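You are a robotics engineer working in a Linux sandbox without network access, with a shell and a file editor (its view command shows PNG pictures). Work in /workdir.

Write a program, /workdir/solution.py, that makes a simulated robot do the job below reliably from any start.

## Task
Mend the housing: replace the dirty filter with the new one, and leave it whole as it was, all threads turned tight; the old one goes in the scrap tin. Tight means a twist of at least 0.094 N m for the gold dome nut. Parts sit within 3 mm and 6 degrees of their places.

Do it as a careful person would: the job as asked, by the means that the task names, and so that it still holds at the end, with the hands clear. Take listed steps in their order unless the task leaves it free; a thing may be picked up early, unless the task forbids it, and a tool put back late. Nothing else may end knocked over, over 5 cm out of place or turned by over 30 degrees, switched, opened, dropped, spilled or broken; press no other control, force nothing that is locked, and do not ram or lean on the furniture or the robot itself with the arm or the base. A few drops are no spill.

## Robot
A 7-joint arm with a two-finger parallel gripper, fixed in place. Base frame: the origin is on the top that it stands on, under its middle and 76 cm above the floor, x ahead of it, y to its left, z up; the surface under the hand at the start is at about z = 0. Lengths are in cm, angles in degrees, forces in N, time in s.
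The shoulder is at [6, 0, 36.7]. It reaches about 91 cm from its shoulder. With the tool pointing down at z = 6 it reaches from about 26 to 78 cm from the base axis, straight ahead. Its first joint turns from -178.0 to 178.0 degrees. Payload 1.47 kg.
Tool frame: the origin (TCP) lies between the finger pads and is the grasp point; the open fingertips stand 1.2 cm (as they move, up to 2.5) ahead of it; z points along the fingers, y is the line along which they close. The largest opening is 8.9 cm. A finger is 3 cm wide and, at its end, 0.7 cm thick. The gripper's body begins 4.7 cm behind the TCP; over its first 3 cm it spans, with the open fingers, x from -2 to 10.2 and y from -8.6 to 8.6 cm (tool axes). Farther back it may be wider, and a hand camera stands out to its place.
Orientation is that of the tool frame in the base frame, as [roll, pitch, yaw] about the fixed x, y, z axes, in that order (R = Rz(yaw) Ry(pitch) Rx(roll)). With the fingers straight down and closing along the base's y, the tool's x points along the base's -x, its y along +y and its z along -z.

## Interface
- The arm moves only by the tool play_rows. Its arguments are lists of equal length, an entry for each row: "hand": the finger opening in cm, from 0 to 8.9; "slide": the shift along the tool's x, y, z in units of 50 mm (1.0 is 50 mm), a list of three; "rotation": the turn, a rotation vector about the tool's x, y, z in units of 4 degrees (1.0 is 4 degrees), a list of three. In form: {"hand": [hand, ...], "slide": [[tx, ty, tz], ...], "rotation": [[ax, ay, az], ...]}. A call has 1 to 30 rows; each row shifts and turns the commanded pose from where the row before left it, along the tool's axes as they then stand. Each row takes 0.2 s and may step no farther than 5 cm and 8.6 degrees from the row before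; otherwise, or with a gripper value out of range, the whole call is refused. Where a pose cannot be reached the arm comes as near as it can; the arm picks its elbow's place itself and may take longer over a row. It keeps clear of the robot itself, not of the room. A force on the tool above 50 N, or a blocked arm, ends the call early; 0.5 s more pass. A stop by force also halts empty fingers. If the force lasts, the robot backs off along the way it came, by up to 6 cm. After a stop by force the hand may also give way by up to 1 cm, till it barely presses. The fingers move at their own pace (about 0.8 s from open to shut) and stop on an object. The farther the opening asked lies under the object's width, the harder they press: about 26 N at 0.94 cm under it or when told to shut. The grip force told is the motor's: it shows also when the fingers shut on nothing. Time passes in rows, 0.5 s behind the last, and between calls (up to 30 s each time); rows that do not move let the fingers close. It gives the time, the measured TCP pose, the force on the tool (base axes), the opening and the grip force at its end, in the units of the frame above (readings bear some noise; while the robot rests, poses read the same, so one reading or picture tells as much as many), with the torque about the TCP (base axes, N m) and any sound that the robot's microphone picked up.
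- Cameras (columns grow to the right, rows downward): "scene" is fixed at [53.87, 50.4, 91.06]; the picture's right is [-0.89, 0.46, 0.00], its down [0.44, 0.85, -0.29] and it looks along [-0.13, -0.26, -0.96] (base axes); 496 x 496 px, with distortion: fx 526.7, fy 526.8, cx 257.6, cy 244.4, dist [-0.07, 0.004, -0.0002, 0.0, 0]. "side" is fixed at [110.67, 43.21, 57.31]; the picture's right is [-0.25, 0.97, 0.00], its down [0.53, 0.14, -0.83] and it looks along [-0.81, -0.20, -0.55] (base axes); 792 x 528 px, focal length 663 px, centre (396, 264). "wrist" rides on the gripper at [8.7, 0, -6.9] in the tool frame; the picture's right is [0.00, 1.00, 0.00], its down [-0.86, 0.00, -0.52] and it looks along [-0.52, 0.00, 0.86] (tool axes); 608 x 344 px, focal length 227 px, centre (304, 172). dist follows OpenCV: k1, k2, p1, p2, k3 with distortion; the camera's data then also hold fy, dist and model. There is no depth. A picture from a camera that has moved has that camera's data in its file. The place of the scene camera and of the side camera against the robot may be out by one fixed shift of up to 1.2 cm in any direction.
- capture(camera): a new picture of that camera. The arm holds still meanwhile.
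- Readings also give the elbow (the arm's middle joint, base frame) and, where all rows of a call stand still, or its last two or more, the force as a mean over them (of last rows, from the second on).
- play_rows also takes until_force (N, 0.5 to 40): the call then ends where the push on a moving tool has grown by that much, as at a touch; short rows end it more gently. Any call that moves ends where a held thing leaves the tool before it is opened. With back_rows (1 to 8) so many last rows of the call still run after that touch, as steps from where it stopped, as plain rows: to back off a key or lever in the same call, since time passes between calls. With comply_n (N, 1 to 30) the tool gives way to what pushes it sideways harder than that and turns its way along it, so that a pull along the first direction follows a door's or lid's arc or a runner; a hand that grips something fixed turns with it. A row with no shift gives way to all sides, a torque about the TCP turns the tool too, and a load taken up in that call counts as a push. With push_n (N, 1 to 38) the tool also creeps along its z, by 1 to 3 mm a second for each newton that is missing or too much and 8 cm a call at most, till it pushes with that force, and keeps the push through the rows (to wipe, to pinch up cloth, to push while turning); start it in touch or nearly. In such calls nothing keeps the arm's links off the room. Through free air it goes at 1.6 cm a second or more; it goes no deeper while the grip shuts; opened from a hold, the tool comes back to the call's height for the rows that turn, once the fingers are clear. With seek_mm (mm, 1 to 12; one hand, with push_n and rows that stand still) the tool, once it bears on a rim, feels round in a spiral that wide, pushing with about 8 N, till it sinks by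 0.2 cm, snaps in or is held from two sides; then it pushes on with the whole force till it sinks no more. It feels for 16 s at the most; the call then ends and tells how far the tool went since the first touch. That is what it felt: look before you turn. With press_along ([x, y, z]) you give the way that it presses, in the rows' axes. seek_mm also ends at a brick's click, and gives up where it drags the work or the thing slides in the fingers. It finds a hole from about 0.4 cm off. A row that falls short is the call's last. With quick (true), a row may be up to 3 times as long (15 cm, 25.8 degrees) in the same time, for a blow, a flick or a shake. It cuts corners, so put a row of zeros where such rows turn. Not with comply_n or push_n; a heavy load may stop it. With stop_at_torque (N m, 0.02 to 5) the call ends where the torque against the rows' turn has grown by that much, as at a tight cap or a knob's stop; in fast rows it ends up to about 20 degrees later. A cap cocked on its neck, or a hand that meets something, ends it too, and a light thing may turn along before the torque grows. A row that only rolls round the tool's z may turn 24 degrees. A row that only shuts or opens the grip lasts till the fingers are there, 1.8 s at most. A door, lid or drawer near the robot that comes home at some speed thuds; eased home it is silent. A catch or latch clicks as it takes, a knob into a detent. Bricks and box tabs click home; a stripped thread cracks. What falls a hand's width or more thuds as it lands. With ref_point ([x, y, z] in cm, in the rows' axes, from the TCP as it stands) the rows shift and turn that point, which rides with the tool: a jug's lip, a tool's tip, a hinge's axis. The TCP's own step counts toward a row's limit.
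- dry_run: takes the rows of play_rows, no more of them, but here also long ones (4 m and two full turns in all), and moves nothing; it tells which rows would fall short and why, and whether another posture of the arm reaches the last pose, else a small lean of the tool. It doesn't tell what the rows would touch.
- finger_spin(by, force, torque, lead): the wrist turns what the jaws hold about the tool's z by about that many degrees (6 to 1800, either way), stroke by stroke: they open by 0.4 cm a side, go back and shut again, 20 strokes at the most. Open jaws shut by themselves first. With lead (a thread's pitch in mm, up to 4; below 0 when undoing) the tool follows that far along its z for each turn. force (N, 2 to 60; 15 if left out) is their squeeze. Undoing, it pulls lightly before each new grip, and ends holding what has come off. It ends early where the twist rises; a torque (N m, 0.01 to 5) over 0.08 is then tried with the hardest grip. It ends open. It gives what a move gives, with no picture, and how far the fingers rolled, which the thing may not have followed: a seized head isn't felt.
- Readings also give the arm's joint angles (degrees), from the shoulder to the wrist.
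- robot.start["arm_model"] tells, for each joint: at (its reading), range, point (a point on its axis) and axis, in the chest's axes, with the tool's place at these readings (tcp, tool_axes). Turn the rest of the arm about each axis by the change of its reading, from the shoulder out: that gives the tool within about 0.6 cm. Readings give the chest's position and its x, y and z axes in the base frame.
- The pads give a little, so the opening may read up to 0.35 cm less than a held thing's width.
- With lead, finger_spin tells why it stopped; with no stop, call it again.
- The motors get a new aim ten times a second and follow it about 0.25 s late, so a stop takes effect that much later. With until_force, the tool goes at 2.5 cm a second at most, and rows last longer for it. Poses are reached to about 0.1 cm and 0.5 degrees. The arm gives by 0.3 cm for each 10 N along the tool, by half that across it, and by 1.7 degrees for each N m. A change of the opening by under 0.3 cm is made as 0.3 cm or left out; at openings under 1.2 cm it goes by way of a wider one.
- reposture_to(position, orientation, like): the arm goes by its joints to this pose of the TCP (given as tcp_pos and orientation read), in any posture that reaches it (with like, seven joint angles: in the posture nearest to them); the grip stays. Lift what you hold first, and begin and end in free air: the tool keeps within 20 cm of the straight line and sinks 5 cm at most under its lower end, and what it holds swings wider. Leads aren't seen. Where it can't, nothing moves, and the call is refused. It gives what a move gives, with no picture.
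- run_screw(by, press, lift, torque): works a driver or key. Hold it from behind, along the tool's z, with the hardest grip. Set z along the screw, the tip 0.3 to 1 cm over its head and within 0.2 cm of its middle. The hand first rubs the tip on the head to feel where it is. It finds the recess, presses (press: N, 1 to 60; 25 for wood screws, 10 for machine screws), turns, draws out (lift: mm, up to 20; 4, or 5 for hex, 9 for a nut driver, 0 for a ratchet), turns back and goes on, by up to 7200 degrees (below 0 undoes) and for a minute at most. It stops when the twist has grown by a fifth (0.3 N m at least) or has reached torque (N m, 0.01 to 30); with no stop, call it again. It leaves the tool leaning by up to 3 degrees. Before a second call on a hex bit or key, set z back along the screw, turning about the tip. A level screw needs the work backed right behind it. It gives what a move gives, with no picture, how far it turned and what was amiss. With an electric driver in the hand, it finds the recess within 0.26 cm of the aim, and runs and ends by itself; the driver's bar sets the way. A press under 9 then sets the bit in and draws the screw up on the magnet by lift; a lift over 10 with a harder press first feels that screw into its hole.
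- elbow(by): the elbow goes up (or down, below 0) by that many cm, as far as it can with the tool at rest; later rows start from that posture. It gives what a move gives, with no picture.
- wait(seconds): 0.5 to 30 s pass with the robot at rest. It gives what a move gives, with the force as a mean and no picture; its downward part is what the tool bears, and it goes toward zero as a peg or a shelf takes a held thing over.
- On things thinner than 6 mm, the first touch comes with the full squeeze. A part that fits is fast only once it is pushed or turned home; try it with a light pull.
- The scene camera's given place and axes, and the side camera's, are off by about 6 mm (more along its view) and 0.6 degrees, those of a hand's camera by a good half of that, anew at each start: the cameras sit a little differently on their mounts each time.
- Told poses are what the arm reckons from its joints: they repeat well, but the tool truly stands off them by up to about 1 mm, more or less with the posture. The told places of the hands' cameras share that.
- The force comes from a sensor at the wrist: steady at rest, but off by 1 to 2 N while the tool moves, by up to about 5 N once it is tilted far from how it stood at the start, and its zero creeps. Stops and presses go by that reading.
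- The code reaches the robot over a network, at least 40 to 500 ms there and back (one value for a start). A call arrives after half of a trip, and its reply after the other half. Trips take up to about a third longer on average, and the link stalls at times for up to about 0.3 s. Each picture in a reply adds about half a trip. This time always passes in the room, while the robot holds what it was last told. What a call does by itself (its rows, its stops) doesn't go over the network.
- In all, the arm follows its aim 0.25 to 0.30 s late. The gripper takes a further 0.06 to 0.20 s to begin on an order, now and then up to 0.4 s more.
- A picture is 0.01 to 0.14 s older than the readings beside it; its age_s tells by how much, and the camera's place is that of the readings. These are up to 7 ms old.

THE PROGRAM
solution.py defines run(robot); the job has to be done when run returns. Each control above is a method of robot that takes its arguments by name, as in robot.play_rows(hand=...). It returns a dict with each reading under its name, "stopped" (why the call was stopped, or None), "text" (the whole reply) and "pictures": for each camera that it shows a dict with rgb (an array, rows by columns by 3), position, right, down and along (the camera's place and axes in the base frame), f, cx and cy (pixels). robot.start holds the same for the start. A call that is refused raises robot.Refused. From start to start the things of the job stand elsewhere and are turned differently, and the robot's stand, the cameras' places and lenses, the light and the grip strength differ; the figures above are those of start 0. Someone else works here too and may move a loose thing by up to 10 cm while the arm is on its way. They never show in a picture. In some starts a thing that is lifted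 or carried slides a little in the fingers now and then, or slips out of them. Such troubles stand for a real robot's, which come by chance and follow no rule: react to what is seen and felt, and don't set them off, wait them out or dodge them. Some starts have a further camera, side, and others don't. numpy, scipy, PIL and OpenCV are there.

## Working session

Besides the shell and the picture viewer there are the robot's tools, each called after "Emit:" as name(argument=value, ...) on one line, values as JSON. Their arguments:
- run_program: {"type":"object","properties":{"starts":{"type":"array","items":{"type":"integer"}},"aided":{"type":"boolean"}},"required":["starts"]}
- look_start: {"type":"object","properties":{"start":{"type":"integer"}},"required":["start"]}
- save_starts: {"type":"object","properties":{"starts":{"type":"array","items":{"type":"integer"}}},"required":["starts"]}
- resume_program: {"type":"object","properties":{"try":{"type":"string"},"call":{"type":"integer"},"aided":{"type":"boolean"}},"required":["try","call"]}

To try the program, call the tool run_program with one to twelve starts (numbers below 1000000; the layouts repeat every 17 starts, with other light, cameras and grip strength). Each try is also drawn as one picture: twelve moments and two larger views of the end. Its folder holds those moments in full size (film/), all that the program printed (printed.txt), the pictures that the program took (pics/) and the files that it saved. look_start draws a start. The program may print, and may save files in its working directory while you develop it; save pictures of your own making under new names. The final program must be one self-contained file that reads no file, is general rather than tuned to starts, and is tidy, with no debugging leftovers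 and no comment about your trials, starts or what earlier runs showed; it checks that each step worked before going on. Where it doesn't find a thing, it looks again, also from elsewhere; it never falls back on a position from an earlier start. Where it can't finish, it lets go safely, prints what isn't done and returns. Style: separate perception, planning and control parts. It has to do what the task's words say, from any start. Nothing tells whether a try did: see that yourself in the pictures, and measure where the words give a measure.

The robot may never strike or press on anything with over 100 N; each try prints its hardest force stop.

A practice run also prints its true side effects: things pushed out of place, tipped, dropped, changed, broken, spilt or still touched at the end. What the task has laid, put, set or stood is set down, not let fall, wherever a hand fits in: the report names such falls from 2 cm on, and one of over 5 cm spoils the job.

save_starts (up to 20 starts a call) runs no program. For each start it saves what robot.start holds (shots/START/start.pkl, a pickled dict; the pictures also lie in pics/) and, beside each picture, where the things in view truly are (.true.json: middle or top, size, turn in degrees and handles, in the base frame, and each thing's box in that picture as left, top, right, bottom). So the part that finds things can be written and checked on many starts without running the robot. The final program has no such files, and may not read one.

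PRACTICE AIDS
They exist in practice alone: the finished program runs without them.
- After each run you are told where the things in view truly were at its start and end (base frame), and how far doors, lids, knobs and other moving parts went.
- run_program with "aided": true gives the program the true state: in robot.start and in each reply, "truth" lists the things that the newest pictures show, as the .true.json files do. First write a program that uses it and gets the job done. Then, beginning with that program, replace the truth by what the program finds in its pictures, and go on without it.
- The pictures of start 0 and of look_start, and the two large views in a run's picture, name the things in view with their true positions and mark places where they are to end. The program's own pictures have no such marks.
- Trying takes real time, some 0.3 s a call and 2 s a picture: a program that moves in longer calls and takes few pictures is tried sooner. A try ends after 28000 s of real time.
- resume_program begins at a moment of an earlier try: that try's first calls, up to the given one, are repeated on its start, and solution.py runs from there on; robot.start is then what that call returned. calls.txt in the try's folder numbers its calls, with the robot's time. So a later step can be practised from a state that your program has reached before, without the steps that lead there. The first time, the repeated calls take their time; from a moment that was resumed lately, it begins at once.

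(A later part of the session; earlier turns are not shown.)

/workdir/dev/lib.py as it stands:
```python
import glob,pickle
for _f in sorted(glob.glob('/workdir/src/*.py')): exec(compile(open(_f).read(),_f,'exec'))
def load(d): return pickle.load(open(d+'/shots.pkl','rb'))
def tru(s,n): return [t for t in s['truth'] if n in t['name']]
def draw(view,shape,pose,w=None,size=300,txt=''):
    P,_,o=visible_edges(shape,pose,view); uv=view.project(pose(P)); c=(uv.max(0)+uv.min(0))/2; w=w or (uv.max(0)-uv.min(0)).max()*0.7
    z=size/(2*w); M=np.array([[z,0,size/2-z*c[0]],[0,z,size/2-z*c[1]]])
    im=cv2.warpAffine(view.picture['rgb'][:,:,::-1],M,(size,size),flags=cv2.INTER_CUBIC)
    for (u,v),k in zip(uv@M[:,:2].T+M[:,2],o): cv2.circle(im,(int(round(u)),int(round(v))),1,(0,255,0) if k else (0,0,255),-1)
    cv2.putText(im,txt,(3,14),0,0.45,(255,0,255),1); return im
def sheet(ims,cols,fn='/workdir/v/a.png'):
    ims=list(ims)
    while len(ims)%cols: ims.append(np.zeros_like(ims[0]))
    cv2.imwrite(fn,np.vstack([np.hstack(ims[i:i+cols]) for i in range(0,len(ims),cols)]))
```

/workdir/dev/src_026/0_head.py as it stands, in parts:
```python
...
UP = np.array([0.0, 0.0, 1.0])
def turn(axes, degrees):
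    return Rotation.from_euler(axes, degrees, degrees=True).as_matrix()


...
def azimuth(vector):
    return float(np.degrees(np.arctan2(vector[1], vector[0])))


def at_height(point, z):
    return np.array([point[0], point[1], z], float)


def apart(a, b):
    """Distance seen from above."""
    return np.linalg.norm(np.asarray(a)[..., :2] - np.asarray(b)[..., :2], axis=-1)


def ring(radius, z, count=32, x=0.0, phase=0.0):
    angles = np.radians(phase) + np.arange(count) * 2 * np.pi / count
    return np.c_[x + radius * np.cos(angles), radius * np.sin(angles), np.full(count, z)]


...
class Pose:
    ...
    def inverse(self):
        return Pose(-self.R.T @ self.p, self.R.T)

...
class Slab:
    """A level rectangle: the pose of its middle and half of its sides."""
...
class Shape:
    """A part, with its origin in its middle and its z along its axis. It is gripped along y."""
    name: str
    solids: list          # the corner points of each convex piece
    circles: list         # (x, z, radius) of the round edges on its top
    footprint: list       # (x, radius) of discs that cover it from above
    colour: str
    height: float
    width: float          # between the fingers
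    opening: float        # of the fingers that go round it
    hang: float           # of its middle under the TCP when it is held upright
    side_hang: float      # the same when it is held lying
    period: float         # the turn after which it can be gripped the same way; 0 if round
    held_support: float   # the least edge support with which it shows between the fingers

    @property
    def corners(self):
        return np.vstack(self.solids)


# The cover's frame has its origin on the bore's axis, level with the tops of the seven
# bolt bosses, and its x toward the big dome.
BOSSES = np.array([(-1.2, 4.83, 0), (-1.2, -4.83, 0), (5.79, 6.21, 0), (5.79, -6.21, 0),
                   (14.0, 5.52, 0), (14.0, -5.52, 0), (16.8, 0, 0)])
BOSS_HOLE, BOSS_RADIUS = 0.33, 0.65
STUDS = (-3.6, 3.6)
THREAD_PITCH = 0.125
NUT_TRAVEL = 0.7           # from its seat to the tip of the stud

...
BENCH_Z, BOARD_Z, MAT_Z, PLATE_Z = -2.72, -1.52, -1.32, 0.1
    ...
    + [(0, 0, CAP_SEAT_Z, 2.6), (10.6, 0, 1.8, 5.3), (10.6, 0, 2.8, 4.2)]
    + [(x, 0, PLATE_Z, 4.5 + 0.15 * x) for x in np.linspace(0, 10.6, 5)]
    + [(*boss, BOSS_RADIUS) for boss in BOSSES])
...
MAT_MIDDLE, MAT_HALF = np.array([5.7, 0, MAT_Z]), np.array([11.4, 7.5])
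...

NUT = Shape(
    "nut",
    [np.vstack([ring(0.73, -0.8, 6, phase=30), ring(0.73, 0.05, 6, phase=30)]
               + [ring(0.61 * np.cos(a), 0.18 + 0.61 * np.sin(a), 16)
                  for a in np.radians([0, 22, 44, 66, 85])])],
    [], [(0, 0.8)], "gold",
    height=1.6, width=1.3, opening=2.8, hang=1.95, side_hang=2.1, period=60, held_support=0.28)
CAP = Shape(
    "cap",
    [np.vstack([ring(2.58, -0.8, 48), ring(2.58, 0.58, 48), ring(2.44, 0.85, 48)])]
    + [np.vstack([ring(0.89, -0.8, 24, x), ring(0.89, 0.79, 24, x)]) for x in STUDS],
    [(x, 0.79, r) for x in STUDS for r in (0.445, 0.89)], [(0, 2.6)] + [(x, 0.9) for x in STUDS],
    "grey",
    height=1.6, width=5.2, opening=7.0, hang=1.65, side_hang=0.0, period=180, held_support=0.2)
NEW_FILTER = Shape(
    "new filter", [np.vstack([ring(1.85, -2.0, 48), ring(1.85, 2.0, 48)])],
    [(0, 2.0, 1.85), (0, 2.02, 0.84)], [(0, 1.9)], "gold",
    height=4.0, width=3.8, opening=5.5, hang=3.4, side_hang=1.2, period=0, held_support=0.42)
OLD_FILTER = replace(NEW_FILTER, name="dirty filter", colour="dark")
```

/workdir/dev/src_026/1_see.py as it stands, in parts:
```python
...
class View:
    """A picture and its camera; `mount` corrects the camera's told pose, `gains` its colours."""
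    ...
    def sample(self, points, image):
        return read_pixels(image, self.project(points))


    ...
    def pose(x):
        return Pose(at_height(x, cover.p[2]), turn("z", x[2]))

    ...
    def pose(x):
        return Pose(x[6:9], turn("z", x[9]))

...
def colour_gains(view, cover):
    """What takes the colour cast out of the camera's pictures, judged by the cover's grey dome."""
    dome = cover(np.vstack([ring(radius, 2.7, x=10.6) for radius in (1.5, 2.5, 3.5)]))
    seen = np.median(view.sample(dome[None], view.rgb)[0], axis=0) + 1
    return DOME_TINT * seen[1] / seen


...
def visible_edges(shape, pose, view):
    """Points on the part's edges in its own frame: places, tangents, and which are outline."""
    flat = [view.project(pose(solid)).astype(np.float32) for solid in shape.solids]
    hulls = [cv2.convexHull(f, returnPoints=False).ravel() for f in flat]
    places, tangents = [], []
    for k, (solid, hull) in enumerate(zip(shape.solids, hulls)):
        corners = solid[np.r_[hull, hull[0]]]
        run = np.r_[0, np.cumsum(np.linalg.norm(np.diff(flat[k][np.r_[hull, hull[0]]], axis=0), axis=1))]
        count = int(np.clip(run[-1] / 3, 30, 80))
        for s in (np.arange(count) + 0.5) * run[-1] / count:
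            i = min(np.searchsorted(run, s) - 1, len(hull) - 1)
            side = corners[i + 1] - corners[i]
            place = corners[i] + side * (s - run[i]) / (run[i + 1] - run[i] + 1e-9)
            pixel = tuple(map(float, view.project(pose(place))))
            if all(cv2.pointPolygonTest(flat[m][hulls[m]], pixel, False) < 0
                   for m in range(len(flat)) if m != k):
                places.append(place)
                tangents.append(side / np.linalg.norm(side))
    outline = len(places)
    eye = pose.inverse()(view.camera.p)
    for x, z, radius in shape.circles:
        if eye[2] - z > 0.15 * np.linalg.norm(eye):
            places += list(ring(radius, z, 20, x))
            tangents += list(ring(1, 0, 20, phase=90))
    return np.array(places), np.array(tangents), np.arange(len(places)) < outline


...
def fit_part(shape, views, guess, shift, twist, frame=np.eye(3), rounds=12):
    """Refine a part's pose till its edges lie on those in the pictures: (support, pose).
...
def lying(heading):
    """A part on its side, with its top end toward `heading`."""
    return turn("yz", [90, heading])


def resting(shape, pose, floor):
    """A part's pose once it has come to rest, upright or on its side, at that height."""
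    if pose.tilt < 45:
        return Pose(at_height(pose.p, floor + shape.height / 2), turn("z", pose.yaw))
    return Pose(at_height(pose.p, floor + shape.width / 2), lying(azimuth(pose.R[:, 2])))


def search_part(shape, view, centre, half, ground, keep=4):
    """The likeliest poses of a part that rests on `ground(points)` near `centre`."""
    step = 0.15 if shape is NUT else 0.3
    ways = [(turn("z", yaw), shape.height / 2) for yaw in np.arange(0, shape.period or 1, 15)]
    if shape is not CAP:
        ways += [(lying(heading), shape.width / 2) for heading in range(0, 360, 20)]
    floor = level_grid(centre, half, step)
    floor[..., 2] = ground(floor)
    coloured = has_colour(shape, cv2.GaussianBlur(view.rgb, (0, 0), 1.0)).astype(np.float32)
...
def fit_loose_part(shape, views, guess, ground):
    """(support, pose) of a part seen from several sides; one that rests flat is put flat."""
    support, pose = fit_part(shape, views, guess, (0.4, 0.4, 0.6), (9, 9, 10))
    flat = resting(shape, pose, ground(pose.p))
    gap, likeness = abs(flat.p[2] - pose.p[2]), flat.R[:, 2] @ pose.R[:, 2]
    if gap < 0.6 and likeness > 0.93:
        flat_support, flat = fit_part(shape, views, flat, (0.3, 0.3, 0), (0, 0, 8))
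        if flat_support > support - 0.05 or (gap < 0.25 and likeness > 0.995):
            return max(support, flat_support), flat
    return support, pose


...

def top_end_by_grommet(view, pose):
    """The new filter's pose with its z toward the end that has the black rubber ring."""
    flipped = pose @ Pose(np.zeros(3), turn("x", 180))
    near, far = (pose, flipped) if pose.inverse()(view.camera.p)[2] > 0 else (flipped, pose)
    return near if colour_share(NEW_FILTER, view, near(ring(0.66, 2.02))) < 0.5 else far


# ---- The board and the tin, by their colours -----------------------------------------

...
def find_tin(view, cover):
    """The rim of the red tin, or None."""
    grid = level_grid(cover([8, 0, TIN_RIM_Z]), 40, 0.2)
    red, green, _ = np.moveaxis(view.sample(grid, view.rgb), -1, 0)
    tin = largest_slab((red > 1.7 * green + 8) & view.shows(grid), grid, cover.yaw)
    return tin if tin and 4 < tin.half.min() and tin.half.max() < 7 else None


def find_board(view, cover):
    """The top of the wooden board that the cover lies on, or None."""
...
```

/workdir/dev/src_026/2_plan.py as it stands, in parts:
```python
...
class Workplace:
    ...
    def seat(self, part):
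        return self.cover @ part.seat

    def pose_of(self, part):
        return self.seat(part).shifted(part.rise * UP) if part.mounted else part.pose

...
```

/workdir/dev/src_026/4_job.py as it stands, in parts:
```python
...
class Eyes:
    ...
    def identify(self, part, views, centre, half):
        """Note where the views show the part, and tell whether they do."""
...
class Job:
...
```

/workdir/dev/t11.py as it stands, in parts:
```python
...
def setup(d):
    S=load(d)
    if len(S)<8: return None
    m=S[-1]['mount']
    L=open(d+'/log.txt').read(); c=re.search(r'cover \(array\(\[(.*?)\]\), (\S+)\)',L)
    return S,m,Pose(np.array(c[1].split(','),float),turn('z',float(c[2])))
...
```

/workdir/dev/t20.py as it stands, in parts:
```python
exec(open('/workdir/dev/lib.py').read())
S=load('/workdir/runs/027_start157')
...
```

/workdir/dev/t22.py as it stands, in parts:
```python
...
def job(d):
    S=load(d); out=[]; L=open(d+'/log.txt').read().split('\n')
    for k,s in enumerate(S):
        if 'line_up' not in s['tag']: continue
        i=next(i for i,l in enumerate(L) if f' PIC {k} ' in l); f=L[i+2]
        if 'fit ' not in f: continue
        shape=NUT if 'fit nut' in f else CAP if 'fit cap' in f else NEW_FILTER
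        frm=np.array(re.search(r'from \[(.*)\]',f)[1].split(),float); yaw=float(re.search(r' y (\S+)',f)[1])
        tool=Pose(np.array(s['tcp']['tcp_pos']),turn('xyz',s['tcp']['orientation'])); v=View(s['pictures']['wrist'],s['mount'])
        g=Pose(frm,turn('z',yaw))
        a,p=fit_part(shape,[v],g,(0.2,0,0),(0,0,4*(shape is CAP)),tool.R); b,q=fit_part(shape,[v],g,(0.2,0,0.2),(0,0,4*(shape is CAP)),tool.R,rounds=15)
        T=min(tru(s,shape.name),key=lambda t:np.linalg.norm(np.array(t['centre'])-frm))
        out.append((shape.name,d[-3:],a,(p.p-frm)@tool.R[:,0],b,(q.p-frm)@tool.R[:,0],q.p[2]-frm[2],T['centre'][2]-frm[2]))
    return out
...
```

View /workdir/v/a.png

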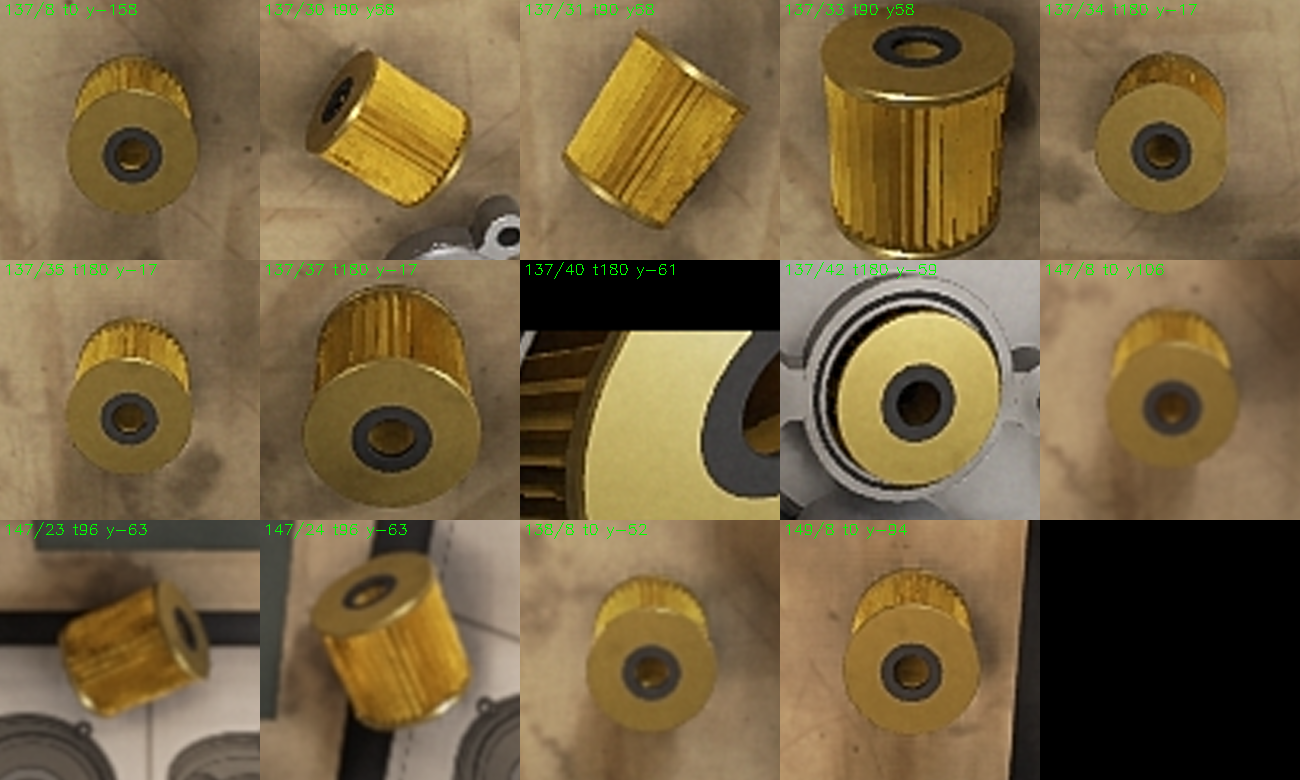

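```bash
cd /workdir && cat > dev/ed1.py <<'E'
import re
def sub(fn, old, new, count=1):
    s=open(fn).read(); assert s.count(old)>=1, (fn, old[:60]); assert count!=1 or s.count(old)==1, (fn,'many',old[:60])
    open(fn,'w').write(s.replace(old,new))
def cut(fn, start, end, new):
    s=open(fn).read(); i=s.index(start); j=s.index(end,i) if end else len(s)
    open(fn,'w').write(s[:i]+new+s[j:])
H,S,P,A,J=['/workdir/src/'+n for n in ('0_head.py','1_see.py','2_plan.py','3_arm.py','4_job.py')]
E
cat > dev/e.py <<'E'
exec(open('/workdir/dev/ed1.py').read())
# ---------------- head
sub(H,"""    circles: list         # (x, z, radius) of the round edges on its top
    footprint: list       # (x, radius) of discs that cover it from above
""","""    circles: list         # (x, z, radius) of the round edges on its ends
    footprint: list       # (x, radius) of discs that cover it from above
    pinches: list         # (point, direction, width) of all ways to get it between the fingers
""")
sub(H,"    side_hang: float      # the same when it is held lying\n","")
sub(H,"""        return np.vstack(self.solids)

""","""        return np.vstack(self.solids)


def crosswise(width, points, spins=range(0, 180, 15)):
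    return [(np.array(point, float), turn("z", spin)[:, 1], width) for point in points for spin in spins]


def endwise(height):
    return [(np.zeros(3), UP, height)]

""")
sub(H,"[(x, 0, PLATE_Z, 4.5 + 0.15 * x) for x in np.linspace(0, 10.6, 5)]","[(x, 0, PLATE_Z, 4.65 + 0.17 * x) for x in np.linspace(-0.4, 10.3, 6)]")
cut(H,'NUT = Shape(',None,'''NUT = Shape(
    "nut",
    solids=[np.vstack([ring(0.73, -0.8, 6, phase=30), ring(0.73, 0.05, 6, phase=30)]
                      + [ring(0.61 * np.cos(a), 0.18 + 0.61 * np.sin(a), 16)
                         for a in np.radians([0, 22, 44, 66, 85])])],
    circles=[], footprint=[(0, 0.8)], pinches=crosswise(1.3, [(0, 0, -0.35)]) + endwise(1.6),
    colour="gold", height=1.6, width=1.3, opening=2.8, hang=1.95, period=60, held_support=0.28)
CAP = Shape(
    "cap",
    solids=[np.vstack([ring(2.58, -0.8, 48), ring(2.58, 0.58, 48), ring(2.44, 0.85, 48)])]
    + [np.vstack([ring(0.89, -0.8, 24, x), ring(0.89, 0.79, 24, x)]) for x in STUDS],
    circles=[(x, z, radius) for x in STUDS for z in (-0.8, 0.79) for radius in (0.445, 0.89)],
    footprint=[(0, 2.6)] + [(x, 0.9) for x in STUDS],
    pinches=(crosswise(5.2, [(0, 0, 0)], (0, 22, -22, 45, -45)) + endwise(1.65)
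             + [pinch for x in STUDS for pinch in crosswise(1.78, [(x, 0, 0)], (0, 20, -20))]),
    colour="grey", height=1.6, width=5.2, opening=7.0, hang=1.65, period=180, held_support=0.2)
CAP_RECESS = 1.87          # the radius of the hollow in its underside
NEW_FILTER = Shape(
    "new filter",
    solids=[np.vstack([ring(1.85, -2.0, 48), ring(1.85, 2.0, 48)])],
    circles=[(0, z, radius) for z in (-2.0, 2.0) for radius in (0.84, 1.85)], footprint=[(0, 1.9)],
    pinches=crosswise(3.8, [(0, 0, z) for z in (-1.2, 0, 1.2)]) + endwise(4.0),
    colour="gold", height=4.0, width=3.8, opening=5.5, hang=3.4, period=0, held_support=0.35)
OLD_FILTER = replace(NEW_FILTER, name="dirty filter", colour="dark")

''')
# ---------------- see
sub(S,"if eye[2] - z > 0.15 * np.linalg.norm(eye):","if (eye[2] - z) * np.sign(z) > 0.15 * np.linalg.norm(eye):")
cut(S,"def resting(","def search_part",'''def resting(shape, pose, floor):
    """A part's pose once it has come to rest at that height, on an end or on its side."""
    if shape is CAP or abs(pose.R[2, 2]) > 0.7:
        over = 180 if shape is CAP and pose.tilt > 90 else 0
        return Pose(at_height(pose.p, floor + shape.height / 2), turn("xz", [over, pose.yaw]))
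    return Pose(at_height(pose.p, floor + shape.width / 2), lying(azimuth(pose.R[:, 2])))


''')
cut(S,"def top_end_by_grommet(","# ---- The board and the tin",'''def right_side_of_cap(views, pose):
    """The cap's pose, or that pose turned over, by whether the face in view has the recess."""
    def facing(view):
        eye = pose.inverse()(view.camera.p)
        return eye[2] / np.linalg.norm(eye)

    view, over = max(views, key=lambda view: abs(facing(view))), Pose(np.zeros(3), turn("x", 180))
    face = pose if facing(view) > 0 else pose @ over
    rings = face([ring(radius, 0.82, 48) for radius in CAP_RECESS + np.linspace(-0.27, 0.27, 7)])
    light = view.sample(rings, view.rgb.mean(2))
    contrast = np.median(np.abs(light[2:] - light[:-2]).max(0)) / np.median(light)
    return face @ over if contrast > 0.12 else face


''')
sub(S,"flat.R[:, 2] @ pose.R[:, 2]\n","abs(flat.R[:, 2] @ pose.R[:, 2])\n")
E
python3 dev/e.py && cat > dev/hx.py <<'E'
# offline harness: a Job whose workplace is rebuilt from a logged picture
exec(open('/workdir/dev/lib.py').read())
import re
class _Rb:
    start=dict(width=8.9,tcp_pos=[40,0,30],orientation=[180,0,180]); Refused=Exception
def rebuild(d,k,S=None):
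    S=S or load(d); job=Job(_Rb()); pl=job.place; m=S[-1]['mount']
    L=open(d+'/log.txt').read(); pre=L[:L.index(f' PIC {k} ')]
    cs=re.findall(r'cover \(array\(\[(.*?)\]\), (\S+)\)',L); c0=Pose(np.array(cs[0][0].split(','),float),turn('z',float(cs[0][1])))
    c=(re.findall(r'cover \(array\(\[(.*?)\]\), (\S+)\)',pre) or cs)[-1]; pl.cover=Pose(np.array(c[0].split(','),float),turn('z',float(c[1])))
    g=colour_gains(View(S[0]['pictures']['wrist'],m),c0); job.eyes.mount,job.eyes.gains=m,g
    V=[View(s['pictures']['wrist'],m,g) for s in S[:2]]
    pl.board=find_board(V[0],c0) or find_board(V[1],c0); pl.tin=find_tin(V[0],c0) or find_tin(V[1],c0); pl.mat=Slab(c0@Pose(MAT_MIDDLE),MAT_HALF)
    T={}
    for s in S[:k+2]:
        for n in ('nut','cap','new filter','dirty filter'):
            t=[t for t in tru(s,n)]
            if len(t)==(2 if n=='nut' else 1): T[n]=t
    for part,t in [(job.cap,T['cap'][0]),(job.new,T['new filter'][0]),(job.old,T.get('dirty filter',[None])[0])]+list(zip(job.nuts,sorted(T['nut'],key=lambda t:t['centre'][0]))):
        part.truth=t
        if t is None: continue
        p=np.array(t['centre'],float); part.mounted=np.linalg.norm(p-pl.seat(part).p)<0.5 and t['tilt']<5; part.pose=None if part.mounted else Pose(p,turn('z',t['yaw']))
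    if job.nuts[1].truth['centre'][2]<7 and job.nuts[0].truth['centre'][2]>7 and not job.nuts[0].mounted:
        a,b=job.nuts; a.pose,b.pose,a.truth,b.truth=b.pose,None,b.truth,a.truth; b.mounted=True
    return job,S,lambda i:View(S[i]['pictures']['wrist'],m,g)
CASES=[('026_start%d'%r,k,n) for r,k,n in [(138,32,'cap'),(149,19,'cap'),(141,30,'new'),(141,19,'cap'),(141,35,'cap'),(120,16,'cap'),(137,48,'cap'),(144,33,'cap'),(147,23,'new'),(147,18,'old'),(137,21,'old'),(137,30,'new'),(143,12,'nut'),(140,12,'nut'),(115,14,'nut'),(149,14,'nut'),(144,12,'nut'),(141,14,'nut'),(137,14,'nut'),(149,37,'new'),(138,27,'new')]]
def pick(job,n): return {'cap':job.cap,'new':job.new,'old':job.old}.get(n) or min((p for p in job.nuts if not p.mounted),key=lambda p:-p.truth['tilt']-1/apart(p.pose.p,job.place.cover.p))
E
cat > dev/t25.py <<'E'
exec(open('/workdir/dev/hx.py').read())
import time,sys
from multiprocessing import Pool
def one(c):
    d,k,n=c; job,S,V=rebuild('runs/'+d,k); part=pick(job,n); t=part.truth; vs=[V(k),V(k+1)]; t0=time.time()
    near=at_height(np.mean([s['tcp']['tcp_pos'] for s in S[k:k+2]],0),2.7)
    ok=job.eyes.identify(part,vs,near,13); p=job.place.pose_of(part)
    txt=f"{d[-3:]}/{k} {n} true {t['centre']} t{t['tilt']} -> "+(f"err {np.round(p.p-t['centre'],1)} t{p.tilt:.0f} mounted {part.mounted} s{fit_part(part.shape,vs,p,(.01,.01,0),(0,0,0),rounds=4)[0]:.2f}" if ok else 'NONE')+f' {time.time()-t0:.0f}s'
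    return txt,[draw(v,part.shape,p,size=170,txt=f'{d[-3:]}/{k}') if ok else np.zeros((170,170,3),np.uint8) for v in vs]
R=Pool(2).map(one,CASES)
for r in R: print(r[0])
sheet(sum([r[1] for r in R],[]),10)
E
time python3 dev/t25.py
```

```text
138/32 cap true [39.8, 8.5, 2.0] t176 -> err [-0.1 -0.1 -0. ] t2 mounted False s0.49 10s
149/19 cap true [32.9, 14.4, 2.1] t177 -> err [ 0.  -0.1 -0.1] t0 mounted False s0.54 9s
141/30 new true [41.6, 19.2, 7.0] t42 -> err [-0.5 -0.4 -2. ] t0 mounted True s0.25 0s
141/19 cap true [38.8, 18.1, 7.9] t1 -> err [-0.1 -0.1 -0.2] t0 mounted False s0.43 16s
141/35 cap true [29.0, 14.9, 2.0] t0 -> err [ 0.1 -0.   0. ] t0 mounted False s0.47 9s
120/16 cap true [37.9, 13.7, 3.2] t23 -> err [-0.1 -0.  -0.2] t20 mounted False s0.44 10s
137/48 cap true [40.8, 13.9, 3.7] t38 -> err [-0.1 -0.1 -0.3] t35 mounted False s0.46 10s
144/33 cap true [36.6, 14.5, 3.1] t20 -> err [-0.   0.1 -0.2] t18 mounted False s0.46 10s
147/23 new true [38.7, 7.9, 3.0] t96 -> err [ 0.2 -0.1 -0.2] t82 mounted False s0.57 3s
147/18 old true [63.3, 21.0, 3.6] t0 -> err [ 0.2 -0.1  0. ] t0 mounted False s0.56 4s
137/21 old true [61.1, 15.2, 3.2] t0 -> err [-0.1 -0.  -0. ] t0 mounted False s0.55 4s
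137/30 new true [26.6, 22.3, 3.1] t90 -> err [-0.1 -0.1 -0. ] t90 mounted False s0.59 3s
143/12 nut true [35.3, 17.5, 2.2] t0 -> err [ 0.  -0.2 -0.3] t0 mounted False s0.49 2s
140/12 nut true [38.1, 25.1, 2.2] t0 -> err [-0.1  0.  -0. ] t0 mounted False s0.63 2s
115/14 nut true [44.7, 20.7, 3.7] t90 -> err [ 0.1  0.  -0.2] t90 mounted False s0.58 2s
149/14 nut true [30.5, 17.5, 1.9] t90 -> err [-0.  -0.2  0.1] t0 mounted False s0.39 2s
144/12 nut true [35.3, 21.1, 2.2] t0 -> err [-0.1  0.  -0.3] t0 mounted False s0.54 2s
141/14 nut true [44.2, 28.3, 1.9] t90 -> err [ 0.1 -0.1 -0. ] t90 mounted False s0.42 2s
137/14 nut true [43.0, 28.9, 1.9] t90 -> err [-0.1 -0.1 -0.1] t90 mounted False s0.43 2s
149/37 new true [40.3, 17.6, 5.0] t0 -> NONE 0s
138/27 new true [41.2, 18.9, 5.0] t0 -> err [-0.1  0.  -0. ] t0 mounted True s0.60 0s
real	0m53.436s
user	1m37.212s
sys	0m7.678s
```

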